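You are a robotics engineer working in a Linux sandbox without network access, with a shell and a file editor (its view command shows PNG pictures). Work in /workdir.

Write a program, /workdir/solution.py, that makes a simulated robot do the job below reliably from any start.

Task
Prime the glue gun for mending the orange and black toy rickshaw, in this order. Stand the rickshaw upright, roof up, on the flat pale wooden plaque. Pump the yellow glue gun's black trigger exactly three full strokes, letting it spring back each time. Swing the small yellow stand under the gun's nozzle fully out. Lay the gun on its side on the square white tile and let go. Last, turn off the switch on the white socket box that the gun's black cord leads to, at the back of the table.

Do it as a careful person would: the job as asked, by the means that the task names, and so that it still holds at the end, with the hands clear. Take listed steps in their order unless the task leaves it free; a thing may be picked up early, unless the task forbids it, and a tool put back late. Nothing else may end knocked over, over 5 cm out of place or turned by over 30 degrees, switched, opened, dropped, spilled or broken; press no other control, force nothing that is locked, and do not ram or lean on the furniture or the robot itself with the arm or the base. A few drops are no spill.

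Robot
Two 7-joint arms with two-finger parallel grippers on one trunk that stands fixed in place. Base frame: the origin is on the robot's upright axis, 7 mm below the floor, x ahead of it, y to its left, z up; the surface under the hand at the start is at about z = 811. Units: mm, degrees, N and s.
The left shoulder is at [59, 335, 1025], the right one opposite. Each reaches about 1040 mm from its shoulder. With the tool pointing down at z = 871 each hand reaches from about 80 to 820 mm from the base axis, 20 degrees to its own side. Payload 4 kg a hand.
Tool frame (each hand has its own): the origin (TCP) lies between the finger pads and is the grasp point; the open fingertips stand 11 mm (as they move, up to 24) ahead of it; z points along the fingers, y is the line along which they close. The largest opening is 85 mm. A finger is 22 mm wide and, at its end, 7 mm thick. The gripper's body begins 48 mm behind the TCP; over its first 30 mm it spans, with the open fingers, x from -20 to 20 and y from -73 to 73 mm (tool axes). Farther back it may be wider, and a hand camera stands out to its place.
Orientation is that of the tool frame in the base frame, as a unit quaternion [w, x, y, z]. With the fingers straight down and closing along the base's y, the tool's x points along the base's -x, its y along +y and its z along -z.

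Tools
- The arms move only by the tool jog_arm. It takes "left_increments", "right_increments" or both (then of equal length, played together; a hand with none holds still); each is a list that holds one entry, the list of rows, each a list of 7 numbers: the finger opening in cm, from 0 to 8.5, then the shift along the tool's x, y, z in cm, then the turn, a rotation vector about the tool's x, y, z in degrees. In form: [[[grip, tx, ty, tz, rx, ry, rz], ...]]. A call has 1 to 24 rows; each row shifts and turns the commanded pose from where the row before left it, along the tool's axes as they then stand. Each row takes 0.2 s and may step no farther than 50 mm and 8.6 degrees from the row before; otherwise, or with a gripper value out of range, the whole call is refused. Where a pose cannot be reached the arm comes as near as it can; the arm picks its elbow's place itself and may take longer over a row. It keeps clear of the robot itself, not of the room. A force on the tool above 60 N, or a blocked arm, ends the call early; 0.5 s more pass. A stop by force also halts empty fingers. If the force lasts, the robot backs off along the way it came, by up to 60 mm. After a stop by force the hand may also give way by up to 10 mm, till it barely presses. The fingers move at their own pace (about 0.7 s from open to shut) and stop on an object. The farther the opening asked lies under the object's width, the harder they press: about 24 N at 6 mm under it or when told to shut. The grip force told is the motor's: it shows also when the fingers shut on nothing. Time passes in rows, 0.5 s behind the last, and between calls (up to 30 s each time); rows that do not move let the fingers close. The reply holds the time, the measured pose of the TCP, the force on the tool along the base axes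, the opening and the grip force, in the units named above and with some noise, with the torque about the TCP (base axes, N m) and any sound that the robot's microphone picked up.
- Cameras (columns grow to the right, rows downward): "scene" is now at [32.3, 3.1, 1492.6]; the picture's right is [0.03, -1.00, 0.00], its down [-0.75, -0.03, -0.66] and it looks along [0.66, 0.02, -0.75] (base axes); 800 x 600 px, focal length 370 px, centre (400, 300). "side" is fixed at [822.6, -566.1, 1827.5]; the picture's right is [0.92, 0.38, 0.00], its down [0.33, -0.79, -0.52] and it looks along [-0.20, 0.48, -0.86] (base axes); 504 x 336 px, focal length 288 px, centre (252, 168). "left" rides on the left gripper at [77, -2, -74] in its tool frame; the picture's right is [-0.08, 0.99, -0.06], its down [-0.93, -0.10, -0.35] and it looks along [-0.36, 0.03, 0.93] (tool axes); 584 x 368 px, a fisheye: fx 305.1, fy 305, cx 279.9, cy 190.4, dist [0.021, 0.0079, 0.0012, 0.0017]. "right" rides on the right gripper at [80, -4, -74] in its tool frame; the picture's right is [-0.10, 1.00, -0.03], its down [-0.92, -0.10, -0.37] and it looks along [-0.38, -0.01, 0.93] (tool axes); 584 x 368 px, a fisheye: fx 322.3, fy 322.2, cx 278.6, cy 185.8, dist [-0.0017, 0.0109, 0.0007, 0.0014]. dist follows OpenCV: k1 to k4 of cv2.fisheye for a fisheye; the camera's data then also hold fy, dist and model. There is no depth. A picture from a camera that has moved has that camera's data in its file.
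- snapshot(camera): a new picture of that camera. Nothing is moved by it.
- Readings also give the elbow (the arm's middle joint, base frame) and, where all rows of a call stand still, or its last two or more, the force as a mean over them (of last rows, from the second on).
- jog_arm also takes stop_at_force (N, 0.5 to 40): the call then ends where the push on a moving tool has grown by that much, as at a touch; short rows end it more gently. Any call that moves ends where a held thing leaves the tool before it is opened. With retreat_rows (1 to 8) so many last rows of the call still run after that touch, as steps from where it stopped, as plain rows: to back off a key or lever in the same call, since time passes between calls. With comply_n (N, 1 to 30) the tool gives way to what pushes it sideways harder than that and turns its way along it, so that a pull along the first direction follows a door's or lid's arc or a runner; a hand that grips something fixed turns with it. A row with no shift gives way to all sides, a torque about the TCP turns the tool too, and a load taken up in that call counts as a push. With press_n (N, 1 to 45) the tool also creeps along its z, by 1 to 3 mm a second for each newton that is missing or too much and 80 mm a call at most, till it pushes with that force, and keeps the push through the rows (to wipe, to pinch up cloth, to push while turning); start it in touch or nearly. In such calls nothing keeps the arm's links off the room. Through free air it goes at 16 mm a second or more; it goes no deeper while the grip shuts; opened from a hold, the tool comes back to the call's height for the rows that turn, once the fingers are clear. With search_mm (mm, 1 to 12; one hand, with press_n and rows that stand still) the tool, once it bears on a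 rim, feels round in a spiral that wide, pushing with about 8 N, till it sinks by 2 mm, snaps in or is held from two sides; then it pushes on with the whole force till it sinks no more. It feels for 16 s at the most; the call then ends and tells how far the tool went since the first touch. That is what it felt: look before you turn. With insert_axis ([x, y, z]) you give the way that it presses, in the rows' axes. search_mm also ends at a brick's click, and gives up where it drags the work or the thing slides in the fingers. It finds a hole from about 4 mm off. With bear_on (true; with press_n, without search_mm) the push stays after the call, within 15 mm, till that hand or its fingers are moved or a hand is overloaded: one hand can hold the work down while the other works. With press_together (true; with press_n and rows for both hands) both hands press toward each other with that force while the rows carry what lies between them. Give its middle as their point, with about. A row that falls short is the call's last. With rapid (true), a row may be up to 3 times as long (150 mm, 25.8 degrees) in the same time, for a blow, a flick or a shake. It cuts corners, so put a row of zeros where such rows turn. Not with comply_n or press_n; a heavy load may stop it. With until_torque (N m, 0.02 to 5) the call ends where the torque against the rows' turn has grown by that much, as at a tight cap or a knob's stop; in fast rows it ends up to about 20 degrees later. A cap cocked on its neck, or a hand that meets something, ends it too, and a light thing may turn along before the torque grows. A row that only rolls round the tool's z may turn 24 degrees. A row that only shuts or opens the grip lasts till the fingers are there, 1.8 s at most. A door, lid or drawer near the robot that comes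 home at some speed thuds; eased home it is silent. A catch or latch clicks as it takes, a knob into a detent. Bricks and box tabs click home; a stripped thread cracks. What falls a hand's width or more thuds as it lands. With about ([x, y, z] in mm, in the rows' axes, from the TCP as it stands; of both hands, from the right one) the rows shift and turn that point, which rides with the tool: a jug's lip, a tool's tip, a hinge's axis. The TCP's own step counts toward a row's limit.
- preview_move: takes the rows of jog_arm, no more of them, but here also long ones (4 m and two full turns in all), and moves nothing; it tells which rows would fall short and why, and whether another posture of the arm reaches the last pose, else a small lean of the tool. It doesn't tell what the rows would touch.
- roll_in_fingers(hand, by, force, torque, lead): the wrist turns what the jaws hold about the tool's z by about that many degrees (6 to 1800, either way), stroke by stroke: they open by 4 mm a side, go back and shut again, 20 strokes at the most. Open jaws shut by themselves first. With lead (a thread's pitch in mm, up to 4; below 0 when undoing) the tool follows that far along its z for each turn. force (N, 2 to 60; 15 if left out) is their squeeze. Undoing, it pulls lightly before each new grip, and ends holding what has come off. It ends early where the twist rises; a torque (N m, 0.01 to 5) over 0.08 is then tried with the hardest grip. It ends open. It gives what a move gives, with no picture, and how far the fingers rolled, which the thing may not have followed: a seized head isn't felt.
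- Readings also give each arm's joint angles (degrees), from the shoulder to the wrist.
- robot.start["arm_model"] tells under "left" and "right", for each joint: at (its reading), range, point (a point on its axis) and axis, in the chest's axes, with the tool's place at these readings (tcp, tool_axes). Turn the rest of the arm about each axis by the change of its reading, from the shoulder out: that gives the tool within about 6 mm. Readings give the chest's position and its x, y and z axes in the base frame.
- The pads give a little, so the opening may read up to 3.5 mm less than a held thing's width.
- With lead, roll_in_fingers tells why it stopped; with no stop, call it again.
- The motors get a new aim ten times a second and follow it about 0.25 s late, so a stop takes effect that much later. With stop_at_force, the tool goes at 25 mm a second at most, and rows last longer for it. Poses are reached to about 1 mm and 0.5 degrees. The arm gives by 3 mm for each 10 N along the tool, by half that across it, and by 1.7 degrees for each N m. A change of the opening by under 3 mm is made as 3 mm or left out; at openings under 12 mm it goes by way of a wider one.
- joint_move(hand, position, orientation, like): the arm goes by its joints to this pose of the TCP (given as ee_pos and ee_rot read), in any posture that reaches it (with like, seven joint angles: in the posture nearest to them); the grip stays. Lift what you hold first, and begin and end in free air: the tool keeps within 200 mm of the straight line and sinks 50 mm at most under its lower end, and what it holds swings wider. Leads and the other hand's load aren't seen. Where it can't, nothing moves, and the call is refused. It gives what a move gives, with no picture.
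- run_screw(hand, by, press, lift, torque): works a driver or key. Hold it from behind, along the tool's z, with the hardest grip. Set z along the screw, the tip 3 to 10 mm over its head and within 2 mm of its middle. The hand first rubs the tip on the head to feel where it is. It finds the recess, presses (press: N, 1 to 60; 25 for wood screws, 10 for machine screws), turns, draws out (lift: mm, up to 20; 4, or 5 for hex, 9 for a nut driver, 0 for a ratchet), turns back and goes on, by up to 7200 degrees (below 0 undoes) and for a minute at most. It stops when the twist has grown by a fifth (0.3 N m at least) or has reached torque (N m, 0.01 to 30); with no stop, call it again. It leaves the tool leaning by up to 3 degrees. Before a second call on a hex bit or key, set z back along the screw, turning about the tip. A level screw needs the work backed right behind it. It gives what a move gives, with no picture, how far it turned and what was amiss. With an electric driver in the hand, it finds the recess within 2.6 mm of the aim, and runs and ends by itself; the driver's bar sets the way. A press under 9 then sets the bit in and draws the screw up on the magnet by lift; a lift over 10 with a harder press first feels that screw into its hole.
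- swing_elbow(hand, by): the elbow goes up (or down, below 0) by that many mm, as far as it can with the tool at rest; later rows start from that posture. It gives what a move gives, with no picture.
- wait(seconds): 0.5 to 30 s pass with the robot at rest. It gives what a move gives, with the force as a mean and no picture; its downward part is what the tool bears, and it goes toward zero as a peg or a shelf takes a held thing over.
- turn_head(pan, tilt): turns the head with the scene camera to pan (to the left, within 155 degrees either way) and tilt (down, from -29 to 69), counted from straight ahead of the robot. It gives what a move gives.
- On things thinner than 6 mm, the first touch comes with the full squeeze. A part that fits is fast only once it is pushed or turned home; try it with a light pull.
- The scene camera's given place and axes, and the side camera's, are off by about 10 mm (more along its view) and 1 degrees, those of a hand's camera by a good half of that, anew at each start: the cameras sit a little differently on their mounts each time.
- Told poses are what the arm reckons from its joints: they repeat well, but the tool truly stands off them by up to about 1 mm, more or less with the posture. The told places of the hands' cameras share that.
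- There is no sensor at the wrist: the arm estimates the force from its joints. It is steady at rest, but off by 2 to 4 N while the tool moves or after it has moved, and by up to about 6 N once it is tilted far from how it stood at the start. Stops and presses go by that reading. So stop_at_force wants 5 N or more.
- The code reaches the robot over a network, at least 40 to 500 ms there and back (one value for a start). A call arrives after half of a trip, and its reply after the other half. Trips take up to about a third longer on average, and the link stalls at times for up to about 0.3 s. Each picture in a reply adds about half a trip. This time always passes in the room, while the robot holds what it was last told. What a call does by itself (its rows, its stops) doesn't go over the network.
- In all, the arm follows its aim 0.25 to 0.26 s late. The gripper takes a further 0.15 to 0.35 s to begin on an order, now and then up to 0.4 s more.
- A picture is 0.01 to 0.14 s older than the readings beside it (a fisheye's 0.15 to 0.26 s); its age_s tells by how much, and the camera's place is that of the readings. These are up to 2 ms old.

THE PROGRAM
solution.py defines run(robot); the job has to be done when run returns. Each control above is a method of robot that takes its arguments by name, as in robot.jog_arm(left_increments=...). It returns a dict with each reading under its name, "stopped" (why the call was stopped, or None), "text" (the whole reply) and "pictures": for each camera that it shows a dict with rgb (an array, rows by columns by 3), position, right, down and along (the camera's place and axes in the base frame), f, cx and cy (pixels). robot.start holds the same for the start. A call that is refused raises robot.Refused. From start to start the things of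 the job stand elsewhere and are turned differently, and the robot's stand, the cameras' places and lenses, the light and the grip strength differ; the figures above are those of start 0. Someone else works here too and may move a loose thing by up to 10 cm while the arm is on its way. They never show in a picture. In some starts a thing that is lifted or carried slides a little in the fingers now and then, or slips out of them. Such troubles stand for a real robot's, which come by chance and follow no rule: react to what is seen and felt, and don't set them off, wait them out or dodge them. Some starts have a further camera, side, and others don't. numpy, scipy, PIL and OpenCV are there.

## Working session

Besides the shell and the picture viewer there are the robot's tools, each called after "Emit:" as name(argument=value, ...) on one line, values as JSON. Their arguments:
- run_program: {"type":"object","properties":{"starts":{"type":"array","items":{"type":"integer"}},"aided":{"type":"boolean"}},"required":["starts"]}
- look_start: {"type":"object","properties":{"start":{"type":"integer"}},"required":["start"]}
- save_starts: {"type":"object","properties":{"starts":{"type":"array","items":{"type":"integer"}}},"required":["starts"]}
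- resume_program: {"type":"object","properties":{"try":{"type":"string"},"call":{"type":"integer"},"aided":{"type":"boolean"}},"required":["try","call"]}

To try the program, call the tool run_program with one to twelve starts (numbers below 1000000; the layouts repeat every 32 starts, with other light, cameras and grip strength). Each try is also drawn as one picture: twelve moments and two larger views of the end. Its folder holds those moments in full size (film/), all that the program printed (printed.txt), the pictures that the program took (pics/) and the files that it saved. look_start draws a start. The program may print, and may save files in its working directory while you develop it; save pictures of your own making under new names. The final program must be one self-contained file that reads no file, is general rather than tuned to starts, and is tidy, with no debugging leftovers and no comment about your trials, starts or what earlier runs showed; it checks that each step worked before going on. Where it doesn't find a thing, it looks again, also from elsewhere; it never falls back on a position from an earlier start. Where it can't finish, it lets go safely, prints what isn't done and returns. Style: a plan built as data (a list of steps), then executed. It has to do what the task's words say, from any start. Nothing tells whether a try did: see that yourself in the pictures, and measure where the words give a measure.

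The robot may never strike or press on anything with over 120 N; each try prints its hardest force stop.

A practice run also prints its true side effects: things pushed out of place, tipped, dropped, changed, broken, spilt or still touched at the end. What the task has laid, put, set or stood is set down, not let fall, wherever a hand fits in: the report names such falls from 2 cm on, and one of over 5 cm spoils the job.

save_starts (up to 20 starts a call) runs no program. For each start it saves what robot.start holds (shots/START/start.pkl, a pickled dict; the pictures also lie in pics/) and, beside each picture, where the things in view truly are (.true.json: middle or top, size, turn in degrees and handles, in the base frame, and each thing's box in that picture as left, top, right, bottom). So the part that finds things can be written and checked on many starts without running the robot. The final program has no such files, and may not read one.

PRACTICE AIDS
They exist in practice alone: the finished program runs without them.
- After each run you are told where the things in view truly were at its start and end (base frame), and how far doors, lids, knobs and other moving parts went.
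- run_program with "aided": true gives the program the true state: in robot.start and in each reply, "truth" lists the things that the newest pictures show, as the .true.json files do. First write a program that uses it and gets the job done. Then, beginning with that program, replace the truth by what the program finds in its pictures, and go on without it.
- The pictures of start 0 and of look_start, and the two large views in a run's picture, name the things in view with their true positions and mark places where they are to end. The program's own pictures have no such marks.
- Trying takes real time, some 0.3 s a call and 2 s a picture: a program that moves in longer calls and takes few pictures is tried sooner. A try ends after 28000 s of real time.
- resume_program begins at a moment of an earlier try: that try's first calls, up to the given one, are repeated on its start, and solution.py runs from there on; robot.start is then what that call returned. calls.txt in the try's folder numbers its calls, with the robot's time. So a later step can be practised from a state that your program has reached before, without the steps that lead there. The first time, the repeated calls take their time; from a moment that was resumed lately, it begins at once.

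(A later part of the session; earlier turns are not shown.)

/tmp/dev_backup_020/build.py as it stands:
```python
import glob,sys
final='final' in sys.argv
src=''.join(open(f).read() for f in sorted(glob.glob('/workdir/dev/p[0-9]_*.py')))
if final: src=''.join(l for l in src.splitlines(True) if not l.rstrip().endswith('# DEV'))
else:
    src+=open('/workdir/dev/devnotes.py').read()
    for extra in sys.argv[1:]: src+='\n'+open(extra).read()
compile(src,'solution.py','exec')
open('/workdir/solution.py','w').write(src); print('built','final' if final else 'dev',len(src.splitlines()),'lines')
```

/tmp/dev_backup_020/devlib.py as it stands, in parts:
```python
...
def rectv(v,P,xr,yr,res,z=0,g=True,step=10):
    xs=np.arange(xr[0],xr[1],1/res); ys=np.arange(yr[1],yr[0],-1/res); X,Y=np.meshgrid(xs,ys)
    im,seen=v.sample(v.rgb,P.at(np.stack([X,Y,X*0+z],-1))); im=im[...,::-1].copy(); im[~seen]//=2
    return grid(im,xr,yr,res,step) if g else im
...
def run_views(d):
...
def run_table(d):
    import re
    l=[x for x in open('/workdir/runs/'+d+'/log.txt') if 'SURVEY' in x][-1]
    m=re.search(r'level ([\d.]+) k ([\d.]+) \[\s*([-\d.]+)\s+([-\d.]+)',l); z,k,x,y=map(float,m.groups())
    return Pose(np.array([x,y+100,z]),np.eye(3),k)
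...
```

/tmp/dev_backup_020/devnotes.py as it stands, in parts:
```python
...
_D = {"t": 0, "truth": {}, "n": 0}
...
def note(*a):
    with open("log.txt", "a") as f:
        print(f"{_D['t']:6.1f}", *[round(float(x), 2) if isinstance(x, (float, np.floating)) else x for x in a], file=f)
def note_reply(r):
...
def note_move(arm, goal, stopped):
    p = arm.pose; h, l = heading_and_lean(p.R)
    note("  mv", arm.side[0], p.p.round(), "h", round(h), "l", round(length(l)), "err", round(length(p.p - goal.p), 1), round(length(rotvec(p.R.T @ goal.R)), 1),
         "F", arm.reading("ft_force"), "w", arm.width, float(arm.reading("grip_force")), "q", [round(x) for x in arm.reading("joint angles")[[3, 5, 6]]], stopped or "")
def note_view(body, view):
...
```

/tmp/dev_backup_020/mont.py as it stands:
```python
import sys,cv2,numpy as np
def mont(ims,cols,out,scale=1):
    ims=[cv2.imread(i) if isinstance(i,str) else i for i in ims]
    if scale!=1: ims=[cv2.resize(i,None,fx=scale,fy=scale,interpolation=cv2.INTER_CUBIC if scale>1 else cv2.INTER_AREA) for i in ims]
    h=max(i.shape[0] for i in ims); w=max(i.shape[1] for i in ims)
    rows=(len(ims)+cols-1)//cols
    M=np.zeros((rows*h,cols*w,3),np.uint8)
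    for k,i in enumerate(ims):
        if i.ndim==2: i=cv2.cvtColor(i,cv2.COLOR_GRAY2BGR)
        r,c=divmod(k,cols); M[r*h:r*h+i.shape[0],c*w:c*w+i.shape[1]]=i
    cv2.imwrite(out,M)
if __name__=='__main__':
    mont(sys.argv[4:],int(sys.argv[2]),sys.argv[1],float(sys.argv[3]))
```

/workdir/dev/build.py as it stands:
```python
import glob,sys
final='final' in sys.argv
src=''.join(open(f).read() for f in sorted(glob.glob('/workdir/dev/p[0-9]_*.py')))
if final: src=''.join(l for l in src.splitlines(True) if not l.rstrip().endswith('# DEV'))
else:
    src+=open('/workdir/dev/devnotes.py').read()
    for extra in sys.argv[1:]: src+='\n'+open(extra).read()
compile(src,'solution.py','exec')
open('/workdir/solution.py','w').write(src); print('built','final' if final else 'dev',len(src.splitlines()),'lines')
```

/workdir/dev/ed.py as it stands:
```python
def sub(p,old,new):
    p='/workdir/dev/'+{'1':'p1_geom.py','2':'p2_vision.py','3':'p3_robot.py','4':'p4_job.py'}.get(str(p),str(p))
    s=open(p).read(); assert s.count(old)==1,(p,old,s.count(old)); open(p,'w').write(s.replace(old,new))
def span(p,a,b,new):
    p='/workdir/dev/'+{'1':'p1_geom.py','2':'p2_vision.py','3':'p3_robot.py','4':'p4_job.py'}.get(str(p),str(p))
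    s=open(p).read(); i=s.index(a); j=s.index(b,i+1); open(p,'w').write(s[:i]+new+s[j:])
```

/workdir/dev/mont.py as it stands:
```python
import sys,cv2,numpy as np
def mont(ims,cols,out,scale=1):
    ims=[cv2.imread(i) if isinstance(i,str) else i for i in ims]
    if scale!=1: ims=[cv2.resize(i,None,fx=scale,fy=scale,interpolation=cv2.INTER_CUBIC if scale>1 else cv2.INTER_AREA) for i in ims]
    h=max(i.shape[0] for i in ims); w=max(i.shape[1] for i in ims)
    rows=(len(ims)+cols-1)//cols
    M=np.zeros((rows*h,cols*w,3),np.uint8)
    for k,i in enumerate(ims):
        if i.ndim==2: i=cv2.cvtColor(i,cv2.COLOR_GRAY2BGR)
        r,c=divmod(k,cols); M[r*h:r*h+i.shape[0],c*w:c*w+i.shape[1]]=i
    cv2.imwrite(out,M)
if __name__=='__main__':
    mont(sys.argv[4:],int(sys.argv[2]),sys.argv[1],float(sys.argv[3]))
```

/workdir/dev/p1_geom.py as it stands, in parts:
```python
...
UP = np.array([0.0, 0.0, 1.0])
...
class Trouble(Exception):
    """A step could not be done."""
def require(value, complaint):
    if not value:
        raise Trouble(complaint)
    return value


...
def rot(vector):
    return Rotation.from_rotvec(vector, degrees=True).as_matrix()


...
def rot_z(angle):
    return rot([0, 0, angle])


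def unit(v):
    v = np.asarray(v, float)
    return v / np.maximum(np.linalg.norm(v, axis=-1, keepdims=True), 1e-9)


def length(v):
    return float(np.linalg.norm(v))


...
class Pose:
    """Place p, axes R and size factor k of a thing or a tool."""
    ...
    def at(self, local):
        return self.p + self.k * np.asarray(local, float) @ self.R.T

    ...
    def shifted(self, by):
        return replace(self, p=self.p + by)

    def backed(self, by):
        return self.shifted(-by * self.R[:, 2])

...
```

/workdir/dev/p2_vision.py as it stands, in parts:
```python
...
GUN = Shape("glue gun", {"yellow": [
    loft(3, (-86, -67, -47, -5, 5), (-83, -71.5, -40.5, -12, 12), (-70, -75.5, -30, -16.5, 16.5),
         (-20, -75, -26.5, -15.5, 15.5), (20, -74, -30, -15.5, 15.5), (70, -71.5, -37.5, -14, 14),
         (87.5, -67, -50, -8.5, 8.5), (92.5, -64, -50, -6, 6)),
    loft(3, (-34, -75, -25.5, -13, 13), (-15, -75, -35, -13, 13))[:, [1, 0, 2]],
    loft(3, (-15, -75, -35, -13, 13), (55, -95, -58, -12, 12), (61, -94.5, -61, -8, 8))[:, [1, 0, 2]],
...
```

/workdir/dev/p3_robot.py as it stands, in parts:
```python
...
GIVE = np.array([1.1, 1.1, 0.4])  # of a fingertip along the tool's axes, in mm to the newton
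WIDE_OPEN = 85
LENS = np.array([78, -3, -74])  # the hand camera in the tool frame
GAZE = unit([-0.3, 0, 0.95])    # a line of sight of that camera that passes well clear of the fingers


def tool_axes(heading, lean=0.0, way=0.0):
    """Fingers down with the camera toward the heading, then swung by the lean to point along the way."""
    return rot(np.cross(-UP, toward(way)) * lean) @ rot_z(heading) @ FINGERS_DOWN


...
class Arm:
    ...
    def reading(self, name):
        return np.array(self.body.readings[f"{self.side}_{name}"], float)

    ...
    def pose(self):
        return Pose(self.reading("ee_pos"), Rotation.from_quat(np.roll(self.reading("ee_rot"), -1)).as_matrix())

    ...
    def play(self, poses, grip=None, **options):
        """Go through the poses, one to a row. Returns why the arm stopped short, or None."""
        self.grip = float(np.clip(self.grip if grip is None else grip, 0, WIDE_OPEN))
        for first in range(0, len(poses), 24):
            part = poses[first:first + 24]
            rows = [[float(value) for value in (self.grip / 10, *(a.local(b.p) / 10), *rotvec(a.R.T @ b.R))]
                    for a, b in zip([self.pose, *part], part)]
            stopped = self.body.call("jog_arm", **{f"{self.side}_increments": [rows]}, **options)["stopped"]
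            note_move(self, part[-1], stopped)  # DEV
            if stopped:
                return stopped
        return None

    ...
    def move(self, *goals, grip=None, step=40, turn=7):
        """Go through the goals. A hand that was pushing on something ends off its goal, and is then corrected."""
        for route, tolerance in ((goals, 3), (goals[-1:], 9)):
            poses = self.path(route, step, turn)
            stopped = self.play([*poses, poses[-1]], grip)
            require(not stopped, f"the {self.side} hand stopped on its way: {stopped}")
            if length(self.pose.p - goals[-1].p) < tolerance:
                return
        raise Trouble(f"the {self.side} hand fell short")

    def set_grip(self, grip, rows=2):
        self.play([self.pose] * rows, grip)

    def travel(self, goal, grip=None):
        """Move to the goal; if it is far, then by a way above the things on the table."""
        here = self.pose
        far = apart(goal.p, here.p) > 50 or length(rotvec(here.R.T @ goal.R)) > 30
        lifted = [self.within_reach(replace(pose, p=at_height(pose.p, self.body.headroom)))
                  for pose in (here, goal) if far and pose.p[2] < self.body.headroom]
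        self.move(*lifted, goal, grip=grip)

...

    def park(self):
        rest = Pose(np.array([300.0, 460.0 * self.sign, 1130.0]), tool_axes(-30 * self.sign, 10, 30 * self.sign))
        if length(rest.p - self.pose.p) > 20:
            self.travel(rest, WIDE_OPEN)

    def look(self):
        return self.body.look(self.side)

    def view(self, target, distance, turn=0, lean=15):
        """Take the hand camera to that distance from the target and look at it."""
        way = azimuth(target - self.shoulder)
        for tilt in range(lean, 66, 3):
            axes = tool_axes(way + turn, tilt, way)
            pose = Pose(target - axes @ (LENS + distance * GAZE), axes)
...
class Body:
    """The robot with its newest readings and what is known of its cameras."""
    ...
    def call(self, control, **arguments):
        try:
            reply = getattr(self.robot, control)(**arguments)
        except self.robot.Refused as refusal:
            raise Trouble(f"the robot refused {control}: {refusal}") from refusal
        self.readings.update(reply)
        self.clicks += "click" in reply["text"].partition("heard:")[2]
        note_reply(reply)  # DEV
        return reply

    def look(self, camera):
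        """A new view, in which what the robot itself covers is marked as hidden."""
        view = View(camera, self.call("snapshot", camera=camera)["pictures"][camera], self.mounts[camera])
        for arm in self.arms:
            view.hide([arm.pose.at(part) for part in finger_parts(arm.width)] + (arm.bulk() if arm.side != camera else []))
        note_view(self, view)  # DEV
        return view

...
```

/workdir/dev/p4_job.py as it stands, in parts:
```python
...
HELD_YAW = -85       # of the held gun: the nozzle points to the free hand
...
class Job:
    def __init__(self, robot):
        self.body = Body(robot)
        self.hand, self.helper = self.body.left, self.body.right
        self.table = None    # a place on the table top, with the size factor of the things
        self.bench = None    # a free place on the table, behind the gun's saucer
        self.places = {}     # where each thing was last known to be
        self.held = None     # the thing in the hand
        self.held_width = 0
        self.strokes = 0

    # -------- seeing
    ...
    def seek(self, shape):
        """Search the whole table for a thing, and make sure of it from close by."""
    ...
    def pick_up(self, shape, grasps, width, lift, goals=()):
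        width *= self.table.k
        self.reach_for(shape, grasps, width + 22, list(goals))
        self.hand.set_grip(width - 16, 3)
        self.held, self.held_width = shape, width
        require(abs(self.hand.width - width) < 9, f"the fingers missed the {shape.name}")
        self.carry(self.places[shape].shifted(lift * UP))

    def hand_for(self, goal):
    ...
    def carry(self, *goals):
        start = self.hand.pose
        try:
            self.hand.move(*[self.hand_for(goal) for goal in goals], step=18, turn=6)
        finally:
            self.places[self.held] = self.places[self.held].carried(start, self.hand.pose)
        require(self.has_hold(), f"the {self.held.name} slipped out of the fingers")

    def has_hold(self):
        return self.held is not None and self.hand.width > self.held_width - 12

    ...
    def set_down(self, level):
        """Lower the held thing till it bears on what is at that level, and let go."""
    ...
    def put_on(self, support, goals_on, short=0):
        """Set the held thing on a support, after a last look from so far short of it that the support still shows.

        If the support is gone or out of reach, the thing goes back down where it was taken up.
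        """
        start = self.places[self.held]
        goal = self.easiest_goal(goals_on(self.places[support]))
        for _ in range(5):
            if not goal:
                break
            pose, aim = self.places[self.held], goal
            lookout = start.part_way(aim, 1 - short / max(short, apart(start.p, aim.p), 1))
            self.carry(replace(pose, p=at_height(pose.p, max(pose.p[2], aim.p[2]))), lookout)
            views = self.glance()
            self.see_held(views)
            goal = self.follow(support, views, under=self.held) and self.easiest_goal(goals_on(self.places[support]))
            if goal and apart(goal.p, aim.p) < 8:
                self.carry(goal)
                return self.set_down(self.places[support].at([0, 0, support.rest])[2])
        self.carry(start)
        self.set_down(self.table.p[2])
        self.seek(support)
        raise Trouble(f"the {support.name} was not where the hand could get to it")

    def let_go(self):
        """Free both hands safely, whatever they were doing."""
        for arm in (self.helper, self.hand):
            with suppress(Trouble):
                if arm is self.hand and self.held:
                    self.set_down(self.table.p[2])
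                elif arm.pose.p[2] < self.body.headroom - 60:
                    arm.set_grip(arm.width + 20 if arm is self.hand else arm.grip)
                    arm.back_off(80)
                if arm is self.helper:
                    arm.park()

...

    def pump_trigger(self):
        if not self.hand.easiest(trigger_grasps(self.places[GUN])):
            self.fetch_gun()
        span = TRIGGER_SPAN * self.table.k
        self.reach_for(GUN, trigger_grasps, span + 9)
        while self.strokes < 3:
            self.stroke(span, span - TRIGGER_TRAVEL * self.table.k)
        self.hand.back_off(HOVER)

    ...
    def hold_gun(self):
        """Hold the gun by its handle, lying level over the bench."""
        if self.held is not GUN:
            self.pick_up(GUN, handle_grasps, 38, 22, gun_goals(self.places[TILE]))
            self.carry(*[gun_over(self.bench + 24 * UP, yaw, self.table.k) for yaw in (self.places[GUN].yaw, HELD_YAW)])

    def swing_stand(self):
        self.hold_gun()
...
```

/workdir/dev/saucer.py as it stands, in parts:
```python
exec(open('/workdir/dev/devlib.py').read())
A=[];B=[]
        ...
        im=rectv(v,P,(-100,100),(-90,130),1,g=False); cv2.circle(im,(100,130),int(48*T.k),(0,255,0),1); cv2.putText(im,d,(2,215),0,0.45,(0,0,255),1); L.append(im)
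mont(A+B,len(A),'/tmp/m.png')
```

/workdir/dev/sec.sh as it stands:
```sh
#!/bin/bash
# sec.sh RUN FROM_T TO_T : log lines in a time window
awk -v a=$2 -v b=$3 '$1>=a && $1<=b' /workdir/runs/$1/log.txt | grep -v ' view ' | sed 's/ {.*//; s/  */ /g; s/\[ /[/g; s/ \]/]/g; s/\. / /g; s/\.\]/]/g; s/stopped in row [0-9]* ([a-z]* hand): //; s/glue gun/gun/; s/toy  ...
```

```bash
cd /workdir && grep -n -B7 -A6 'left the tool' runs/022_start8/log.txt | grep -v -e ' view ' -e TROUBLE | sed 's/^[0-9]*[-:]//; s/  */ /g; s/\[ /[/g; s/glue gun/gun/; s/stopped in row [0-9]* ([a-z]* hand): //' | cut -c1-120; echo; t=$(grep '===== pump' runs/022_start12/log.txt | awk '{print $1}'); dev/sec.sh 022_start12 $t 150 | sed -n '9,26p'
```

```text
 125.7 FOLLOW gun 0.93 [868.3 1.5 771.9] yaw -31.5 tilt 4.8 ERR [-1.7 -0.5 4.9] -0.5 2.7 k 0.990
 129.8 mv l [858. -47. 785.] h -31 l 36 err 0.9 0.3 F [0.4 0.8 -0.8] w 63.2 0.0 q [34, 37, 2] 
 131.9 mv l [858. -46. 785.] h -31 l 36 err 0.6 0.2 F [0.1 1.4 -0.8] w 40.4 44.8 q [34, 37, 2] 
 133.4 TRUE gun [870.0, 3.0, 785.0] -31.0 7
 133.4 mv l [858. -46. 803.] h -31 l 36 err 0.5 0.0 F [0.6 0.6 -4.4] w 40.4 44.8 q [34, 38, 2] 
 135.4 TRUE gun [833.0, 23.0, 763.0] -34.0 4
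 135.4 mv l [781. -1. 802.] h -31 l 35 err 60.1 4.0 F [1.3 0.5 -0.5] w 25.2 0.1 q [66, 21, -6] the held thing left the t
 137.3 mv l [781. -1. 802.] h -31 l 35 err 0.4 0.1 F [1.4 0.6 -1.2] w 61.2 0.0 q [66, 20, -6] 
 139.6 mv l [718. 41. 909.] h -31 l 35 err 0.7 0.0 F [0.4 0.2 -1.7] w 61.2 0.1 q [81, 22, -5] 
 139.6 ===== pump the trigger three full strokes
 141.4 mv l [747. 22. 925.] h -31 l 19 err 1.3 0.3 F [-1.4 0.6 -1. ] w 64.0 0.0 q [43, 64, 4] 
-
 147.5 mv l [800. -11. 825.] h -34 l 28 err 0.5 0.3 F [0. 0.4 -1.4] w 64.0 0.0 q [44, 44, 10] 
 147.5 FOLLOW gun 0.96 [830.6 22.8 767.4] yaw -34.7 tilt 4.1 ERR [-2.4 -0.2 4.4] 0.3 1.7 k 0.990
 151.6 mv l [819. -25. 779.] h -34 l 27 err 1.2 0.4 F [0. 0.2 -1.2] w 64.0 0.0 q [34, 47, 10] 
 153.7 mv l [818. -25. 780.] h -34 l 27 err 1.0 0.1 F [0. 0.4 -0.6] w 40.8 44.4 q [34, 47, 10] 
 155.2 mv l [818. -25. 798.] h -34 l 27 err 0.5 0.1 F [2. 1.8 -1.7] w 37.2 44.7 q [33, 49, 10] 
 156.6 TRUE gun [812.0, 37.0, 759.0] -38.0 2
 156.6 mv l [786. -2. 800.] h -34 l 27 err 65.1 4.3 F [1. -1.1 0.7] w 25.2 0.4 q [51, 39, 9] the held thing left the too
 158.5 mv l [786. -2. 800.] h -34 l 27 err 0.8 0.2 F [1.1 -0.8 -1.7] w 61.2 0.1 q [51, 39, 9] 
 160.8 mv l [740. 35. 916.] h -34 l 27 err 0.5 0.1 F [1.6 0.4 -0.6] w 61.2 0.0 q [63, 43, 9] 
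 160.8 ===== pump the trigger three full strokes
 162.2 mv l [750. 30. 923.] h -34 l 21 err 0.7 0.1 F [0.9 0.4 -1.9] w 64.4 0.0 q [47, 59, 10] 
-
 317.3 FOLLOW gun 0.94 [550. 38.5 764.1] yaw -93.4 tilt 5.4 ERR [-0. 1.5 2.1] -0.4 1.7 k 0.990
 321.5 mv l [560. 92. 781.] h -166 l 7 err 1.1 0.2 F [-1.1 -0.2 -0.2] w 57.6 0.1 q [73, 65, 120] 
 323.6 mv l [561. 92. 781.] h -166 l 7 err 0.5 0.1 F [-0.9 -0.3 -0.1] w 35.6 44.8 q [73, 65, 120] 
 325.1 TRUE gun [552.0, 35.0, 784.0] -92.0 7
 325.1 mv l [561. 92. 803.] h -167 l 7 err 0.2 0.3 F [0.9 0.2 -3.2] w 35.6 45.0 q [72, 68, 120] 
 327.1 TRUE gun [605.0, 45.0, 762.0] -93.0 4
 327.1 mv l [660. 116. 802.] h -167 l 3 err 53.7 8.8 F [0.8 0.2 -1.1] w 18.9 0.0 q [52, 75, 131] the held thing left the
 328.8 mv l [661. 116. 802.] h -167 l 3 err 0.5 0.3 F [0.9 0.4 -1.2] w 54.9 0.0 q [52, 75, 131] 
 331.4 mv l [668. 115. 932.] h -167 l 3 err 0.5 0.1 F [-0.4 -1. -0.8] w 54.9 0.1 q [37, 92, 136] 
 331.4 ===== lay the gun on the tile
 331.4 ===== lay the gun on the tile

120.0 FOLLOW gun 0.96 [584 52.6 729.1] yaw 7.0 tilt 6.5 ERR [-0 -0.4 1.1] 0.0 0.9
123.7 mv l [552 36 732] h -83 l 6 err 0.9 0.3 F [-1.3 -1 1.8] w 76.0 0.3 q [84, 66, 100] 
124.7 mv l [551 37 729] h -83 l 6 err 0.7 0.5 F [-2.6 -2.1 1.9] w 76.0 0.1 q [84, 65, 98] 
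126.3 TRUE gun trigger 6.4
126.3 mv l [548 35 734] h -83 l 6 err 1.7 0.2 F [-4.6 -1.5 3] w 60.8 19.7 q [85, 65, 98] 
128.0 TRUE gun trigger -0.0
128.0 heard: click
128.0 mv l [547 36 743] h -83 l 7 err 0.6 0.4 F [-4.1 -0.3 0.8] w 68.5 0.1 q [86, 65, 98] 
129.3 TRUE gun trigger 11.6
129.3 TRUE gun [588.0, 52.0, 726.0] 5.0 5
129.3 heard: click
129.3 mv l [547 36 744] h -83 l 7 err 1.0 0.3 F [-4.7 -0.9 11.2] w 55.2 42.6 q [86, 65, 98] 
130.9 TRUE gun trigger 12.9
132.7 STROKE 1 61.78 49.7 [-4.6 -0.7 7.1]
135.2 TRUE gun trigger 5.7
135.2 TRUE gun [585.0, 53.0, 726.0] 5.0 4
135.2 mv l [546 37 743] h -83 l 6 err 1.4 0.3 F [-3.4 -0.9 2.5] w 61.2 18.3 q [85, 66, 98] 
136.3 TRUE gun [589.0, 51.0, 726.0] 5.0 5
```

```bash
cd /workdir && for s in 12 10 8; do echo "## $s"; sed -n '/===== pump/,$p' runs/022_start$s/log.txt | grep -e '=====' -e 'TRUE ceramic' -e 'TRUE glue gun \[' -e 'FOLLOW tile' -e click | sed 's/  */ /g; s/\[ /[/g; s/glue gun/gun/; s/\.0,/,/g' | cut -c1-90 | awk '/swing/{p=1} p||/tile/' | head -24; done
cat > dev/strip.py <<'E'
exec(open('/workdir/dev/devlib.py').read())
# strip.py RUN cx cy half t0 t1 [max]: scene views from above
d=sys.argv[1]; cx,cy,h,t0,t1=map(float,sys.argv[2:7]); n=int(sys.argv[7]) if len(sys.argv)>7 else 4
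V=[v for v in run_views(d) if v.camera=='scene' and t0<=v.t<=t1][:n]; T=run_table(d); P=Pose(np.array([cx,cy,T.p[2]]),rot_z(-90)); ims=[]
for v in V:
    v.hidden[:]=False; im=rectv(v,P,(-h,h),(-h,h),150/h,g=False); cv2.putText(im,f'{v.t}',(3,15),0,0.5,(0,0,255),1); ims.append(im)
mont(ims,4,sys.argv[8] if len(sys.argv)>8 else '/tmp/m.png')
E
```

```text
## 12
 175.2 ===== swing the stand fully out
 186.0 TRUE gun [578, 41, 742.0] -3.0 2
 190.9 TRUE gun [491, 9, 744.0] -85.0 1
 206.1 heard: click
 208.4 ===== lay the gun on the tile
 215.7 TRUE gun [438, -5, 741.0] -93.0 2
 215.7 FOLLOW tile 1.0 [316.1 -12.5 709.9] yaw 33.5 tilt 0.0 ERR [0.1 0.5 -1.1] 0.5
 218.5 TRUE gun [332, -32, 741.0] -110.0 2
 218.5 TRUE ceramic tile [275, -24, 711.0] -163.0 0
 219.8 TRUE gun [332, -32, 732.0] -110.0 1
 223.2 TRUE gun [337, -33, 723.0] -102.0 7
 225.3 FOLLOW tile 0.54 [309.8 -6.8 709.9] yaw 47.9 tilt 0.0 ERR [34.8 18.2 -1.1] 30.9
 225.3 ===== lay the gun on the tile
 238.4 TRUE gun [336, -33, 745.0] -100.0 6
 241.7 TRUE gun [491, 7, 744.0] -85.0 1
 243.4 TRUE gun [439, -6, 743.0] -93.0 1
 243.4 FOLLOW tile 0.42 [332.7 -6.5 710. ] yaw 17.6 tilt 0.0 ERR [58.7 18.5 -1. ] 0.6
 247.4 TRUE gun [396, -16, 742.0] -97.0 1
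 247.4 FOLLOW tile 1.0 [274.5 -24.8 710.3] yaw 17.5 tilt 0.0 ERR [0.5 0.2 -0.7] 0.5
 250.4 TRUE gun [291, -45, 741.0] -110.0 1
 250.4 TRUE ceramic tile [252, -35, 711.0] -175.0 0
 251.5 TRUE gun [291, -45, 733.0] -110.0 1
 254.7 TRUE gun [301, -45, 724.0] -91.0 5
 256.8 FOLLOW tile 0.35 [284.6 -24.2 710.3] yaw 13.1 tilt 0.0 ERR [33.6 9.8 -0.7] 8.1
## 10
 218.0 TRUE ceramic tile [499, 183, 810.0] 108.0 0
 287.9 ===== swing the stand fully out
 298.8 TRUE gun [711, 236, 843.0] -31.0 2
 303.1 TRUE gun [719, 89, 845.0] -85.0 1
 317.3 heard: click
 320.8 ===== lay the gun on the tile
 329.0 TRUE gun [678, 106, 842.0] -83.0 1
 329.0 FOLLOW tile 0.05 [556.1 155.5 808.1] yaw 11.9 tilt 0.0 ERR [57.1 -27.5 -1.9] -6.1
 333.3 TRUE gun [625, 130, 845.0] -82.0 3
 333.3 FOLLOW tile 1.0 [498.2 184.1 808.1] yaw 18.1 tilt 0.0 ERR [-0.8 1.1 -1.9] 0.1
 336.4 TRUE gun [525, 172, 841.0] -80.0 2
 336.4 TRUE ceramic tile [493, 184, 810.0] 107.0 0
 337.5 TRUE gun [525, 172, 834.0] -80.0 2
 341.2 TRUE gun [526, 172, 827.0] -80.0 3
 343.3 FOLLOW tile 0.98 [497.7 188.5 807.8] yaw 13.0 tilt 0.0 ERR [6.7 4.5 -2.2] -3.0
 343.3 ===== turn off the switch on the socket box
 371.3 heard: click
## 8
 256.3 ===== swing the stand fully out
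 269.0 TRUE gun [739, 99, 780.0] -36.0 2
 272.3 TRUE gun [712, 78, 783.0] -84.0 1
 287.8 heard: click
 290.3 ===== lay the gun on the tile
 298.4 TRUE gun [655, 64, 781.0] -87.0 1
 298.4 FOLLOW tile 1.0 [527.4 53.6 750.3] yaw 25.5 tilt 0.0 ERR [0.4 0.6 1.3] -0.5
 302.0 TRUE gun [549, 38, 781.0] -96.0 1
 302.0 TRUE ceramic tile [466, 38, 749.0] 88.0 0
 303.3 TRUE gun [549, 38, 773.0] -96.0 1
 306.0 TRUE gun [549, 38, 768.0] -96.0 1
 307.6 TRUE gun [550, 37, 762.0] -93.0 7
 309.9 FOLLOW tile 0.32 [534.1 57.6 750.2] yaw 21.4 tilt 0.0 ERR [68.1 20.6 1.2] 23.4
 309.9 ===== lay the gun on the tile
 325.1 TRUE gun [552, 35, 784.0] -92.0 7
 327.1 TRUE gun [605, 45, 762.0] -93.0 4
 331.4 ===== lay the gun on the tile
 331.4 ===== lay the gun on the tile
 331.4 ===== lay the gun on the tile
 331.4 ===== lay the gun on the tile
```

```bash
cd /workdir && python3 dev/strip.py 022_start12 450 -60 260 170 230 3 /tmp/a.png && python3 dev/strip.py 022_start8 660 0 260 250 312 3 /tmp/b.png && python3 -c "
import cv2,numpy as np
cv2.imwrite('/tmp/m.png',cv2.resize(np.vstack([cv2.imread('/tmp/a.png')[:,:900],cv2.imread('/tmp/b.png')[:,:900]]),None,fx=1.25,fy=1.25))"
```

```text
(no output)
```

View /tmp/m.png

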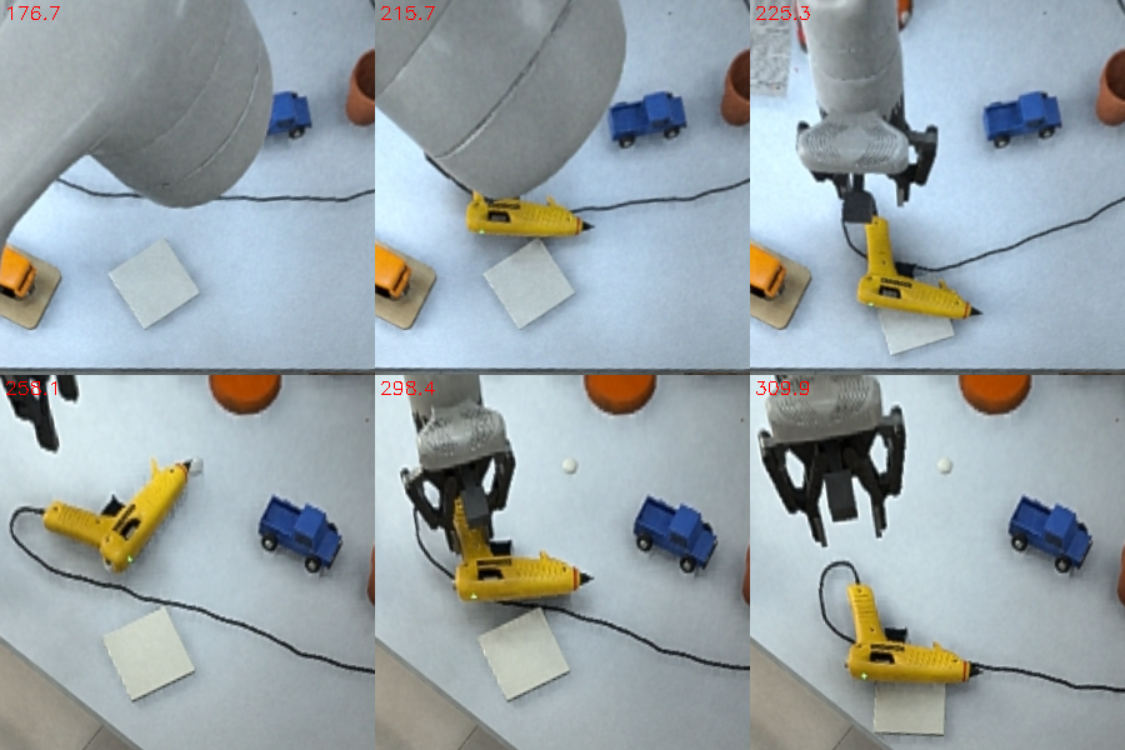

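```bash
cd /workdir/dev && python3 - <<'E'
from ed import *
sub(3,'''            stopped = self.body.call("jog_arm", **{f"{self.side}_increments": [rows]}, **options)["stopped"]
''','''            reply = self.body.call("jog_arm", **{f"{self.side}_increments": [rows]}, **options)
            stopped = reply["stopped"] or (FELL_SHORT if "out of reach" in reply["text"] else None)
''')
sub(3,'''            require(not stopped, f"the {self.side} hand stopped on its way: {stopped}")
''','''            require(stopped in (None, FELL_SHORT), f"the {self.side} hand stopped on its way: {stopped}")
''')
sub(3,'''        raise Trouble(f"the {self.side} hand fell short")''','''        raise Trouble(f"the {self.side} hand {FELL_SHORT}")''')
sub(3,'''WIDE_OPEN = 85
''','''WIDE_OPEN = 85
PARKED = [-27, -13, 0, 102, 0, 82, 57]  # joint angles of either arm at rest, with the elbow up
FELL_SHORT = "fell short"
''')
span(3,'    def park(self):','    def look(self):','''    def park(self):
        """Take the hand out of the way, and unwind the arm if it has drifted into a twisted posture."""
        rest = Pose(np.array([300.0, 460.0 * self.sign, 1130.0]), tool_axes(-30 * self.sign, 10, 30 * self.sign))
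        if length(rest.p - self.pose.p) < 20:
            return
        self.travel(rest, WIDE_OPEN)
        if abs(self.reading("joint angles") - PARKED).max() > 35:
            with suppress(Trouble):
                self.body.call("joint_move", hand=self.side, position=rest.p.tolist(), like=PARKED,
                               orientation=np.roll(Rotation.from_matrix(rest.R).as_quat(), 1).tolist())
            note_move(self, rest, "unwound")  # DEV

''')
sub(3,'''self.clicks += "click" in reply["text"].partition("heard:")[2]''','''self.clicks += reply["text"].partition("heard:")[2].count("click")''')
sub('devnotes.py','arm.reading("joint angles")[[3, 5, 6]]','arm.reading("joint angles")')
sub(4,'''        self.held_width = 0
''','''        self.held_width = 0
        self.refuge = None   # a pose of the held thing from which it can safely be set down
''')
sub(4,'''        self.held, self.held_width = shape, width
        require(abs(self.hand.width - width) < 9, f"the fingers missed the {shape.name}")
        self.carry(self.places[shape].shifted(lift * UP))
''','''        self.held, self.held_width, self.refuge = shape, width, self.places[shape].shifted(lift * UP)
        require(abs(self.hand.width - width) < 9, f"the fingers missed the {shape.name}")
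        self.carry(self.refuge)
''')
sub(4,'''        self.carry(start)
        self.set_down(self.table.p[2])
        self.seek(support)''','''        self.put_back()
        self.seek(support)''')
sub(4,'''    def let_go(self):''','''    def put_back(self):
        if self.has_hold():
            with suppress(Trouble):
                self.carry(self.refuge)
        self.set_down(self.table.p[2])

    def let_go(self):''')
sub(4,'''                    self.set_down(self.table.p[2])
                elif''','''                    self.put_back()
                elif''')
sub(4,'''for yaw in (self.places[GUN].yaw, HELD_YAW)])
''','''for yaw in (self.places[GUN].yaw, HELD_YAW)])
            self.refuge = self.places[GUN]
''')
sub(4,'''    def pump_trigger(self):
''','''    def pump_trigger(self):
        self.hand.park()
''')
E
cat > x_trig.py <<'E'
def true_gun():
    T=_D['truth']; g=T['glue gun']; ex=unit(-np.array(T['glue gun trigger']['axis'])); ez=np.array(T['glue gun stand']['axis']); ez=unit(ez-ex*(ex@ez))
    return Pose(np.array(g['centre']),np.c_[ex,np.cross(ez,ex),ez],g['size'][0]/223)
def run(robot):
    body=Body(robot); note_reply(robot.start); hand=body.left; body.headroom=900
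    def rec(tag):
        body.right.look()
        T=_D['truth']; g=T['glue gun']
        note('RES',tag,T['glue gun trigger']['now'],'w',hand.width,float(hand.reading('grip_force')),'gun',g['centre'],g['yaw'],g['tilt'],g['foot_top_z'][0],'s',T.get('clay saucer',{}).get('centre')[:2],hand.reading('ft_force')[2])
    body.right.move(Pose(np.array([560,-260,930.]),tool_axes(70,85,70)),Pose(np.array([590,-190,885.]),tool_axes(70,85,70)))
    rec('start')
    gun=true_gun(); k=gun.k
    opening=min(85,76.5*k+9); pressed=61.5*k; span=76.5*k
    for n in range(3):
        gun=true_gun(); rest=Pose(gun.at([-39,-14,0]),gun.R@rot([0,-PITCH,0])@tool_axes(-90)).backed(6)
        hand.move(rest,grip=opening)
        pinch=rest.shifted(1.5*rest.R[:,1]).backed(1.5)
        hand.play([pinch]*2,grip=span-4); rec('pinch')
        hand.play([rest.shifted(3*rest.R[:,1]).backed(RISE),rest.shifted(5*rest.R[:,1]).backed(RISE)],grip=pressed-35); body.call('wait',seconds=1.0); rec('  sq')
        hand.set_grip(opening); rec('  open')
PITCH,RISE=3,6
E
cd .. && python3 dev/build.py dev/x_trig.py; t=$(grep -m1 'TRUE glue gun trigger' runs/021_start3/log.txt | awk '{print $1}'); grep -B2 " $t s" runs/021_start3/calls.txt
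```

```text
built dev 1417 lines
53 107.0 s jog_arm
54 108.0 s jog_arm
55 109.7 s jog_arm
```

```bash
cd /workdir && ls dev runs && wc -l dev/p*.py && cat dev/x_trig.py
```

```text
dev:
base0.py
base1.py
build.py
cam.py
devlib.py
devnotes.py
ed.py
fitshape.py
lg.sh
mont.py
p1_geom.py
p2_vision.py
p3_robot.py
p4_job.py
saucer.py
sec.sh
strip.py
sw.py
tr.py
x_cord.py
x_short.py
x_sw.py
x_trig.py

runs:
003_start0
004_start0
005_start0
005_start1
005_start12
005_start32
005_start4
005_start7
006_start0
006_start1
006_start7
007_start10
007_start13
007_start17
007_start19
007_start2
007_start8
008_start0
008_start2
009_start0
009_start2
010_start2
011_start2
012_start2
013_start1
013_start3
013_start4
013_start5
013_start6
013_start7
014_start3
015_start3
016_start3
017_start3
018_start3
019_start3
020_start3
021_start1
021_start3
021_start5
021_start7
021_start8
021_start9
022_start10
022_start11
022_start12
022_start13
022_start14
022_start8
023_start13
  275 dev/p1_geom.py
  348 dev/p2_vision.py
  235 dev/p3_robot.py
  497 dev/p4_job.py
 1355 total
def true_gun():
    T=_D['truth']; g=T['glue gun']; ex=unit(-np.array(T['glue gun trigger']['axis'])); ez=np.array(T['glue gun stand']['axis']); ez=unit(ez-ex*(ex@ez))
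    return Pose(np.array(g['centre']),np.c_[ex,np.cross(ez,ex),ez],g['size'][0]/223)
def run(robot):
    body=Body(robot); note_reply(robot.start); hand=body.left; body.headroom=900
    def rec(tag):
        body.right.look()
        T=_D['truth']; g=T['glue gun']
        note('RES',tag,T['glue gun trigger']['now'],'w',hand.width,float(hand.reading('grip_force')),'gun',g['centre'],g['yaw'],g['tilt'],g['foot_top_z'][0],'s',T.get('clay saucer',{}).get('centre')[:2],hand.reading('ft_force')[2])
    body.right.move(Pose(np.array([560,-260,930.]),tool_axes(70,85,70)),Pose(np.array([590,-190,885.]),tool_axes(70,85,70)))
    rec('start')
    gun=true_gun(); k=gun.k
    opening=min(85,76.5*k+9); pressed=61.5*k; span=76.5*k
    for n in range(3):
        gun=true_gun(); rest=Pose(gun.at([-39,-14,0]),gun.R@rot([0,-PITCH,0])@tool_axes(-90)).backed(6)
        hand.move(rest,grip=opening)
        pinch=rest.shifted(1.5*rest.R[:,1]).backed(1.5)
        hand.play([pinch]*2,grip=span-4); rec('pinch')
        hand.play([rest.shifted(3*rest.R[:,1]).backed(RISE),rest.shifted(5*rest.R[:,1]).backed(RISE)],grip=pressed-35); body.call('wait',seconds=1.0); rec('  sq')
        hand.set_grip(opening); rec('  open')
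PITCH,RISE=3,6
```

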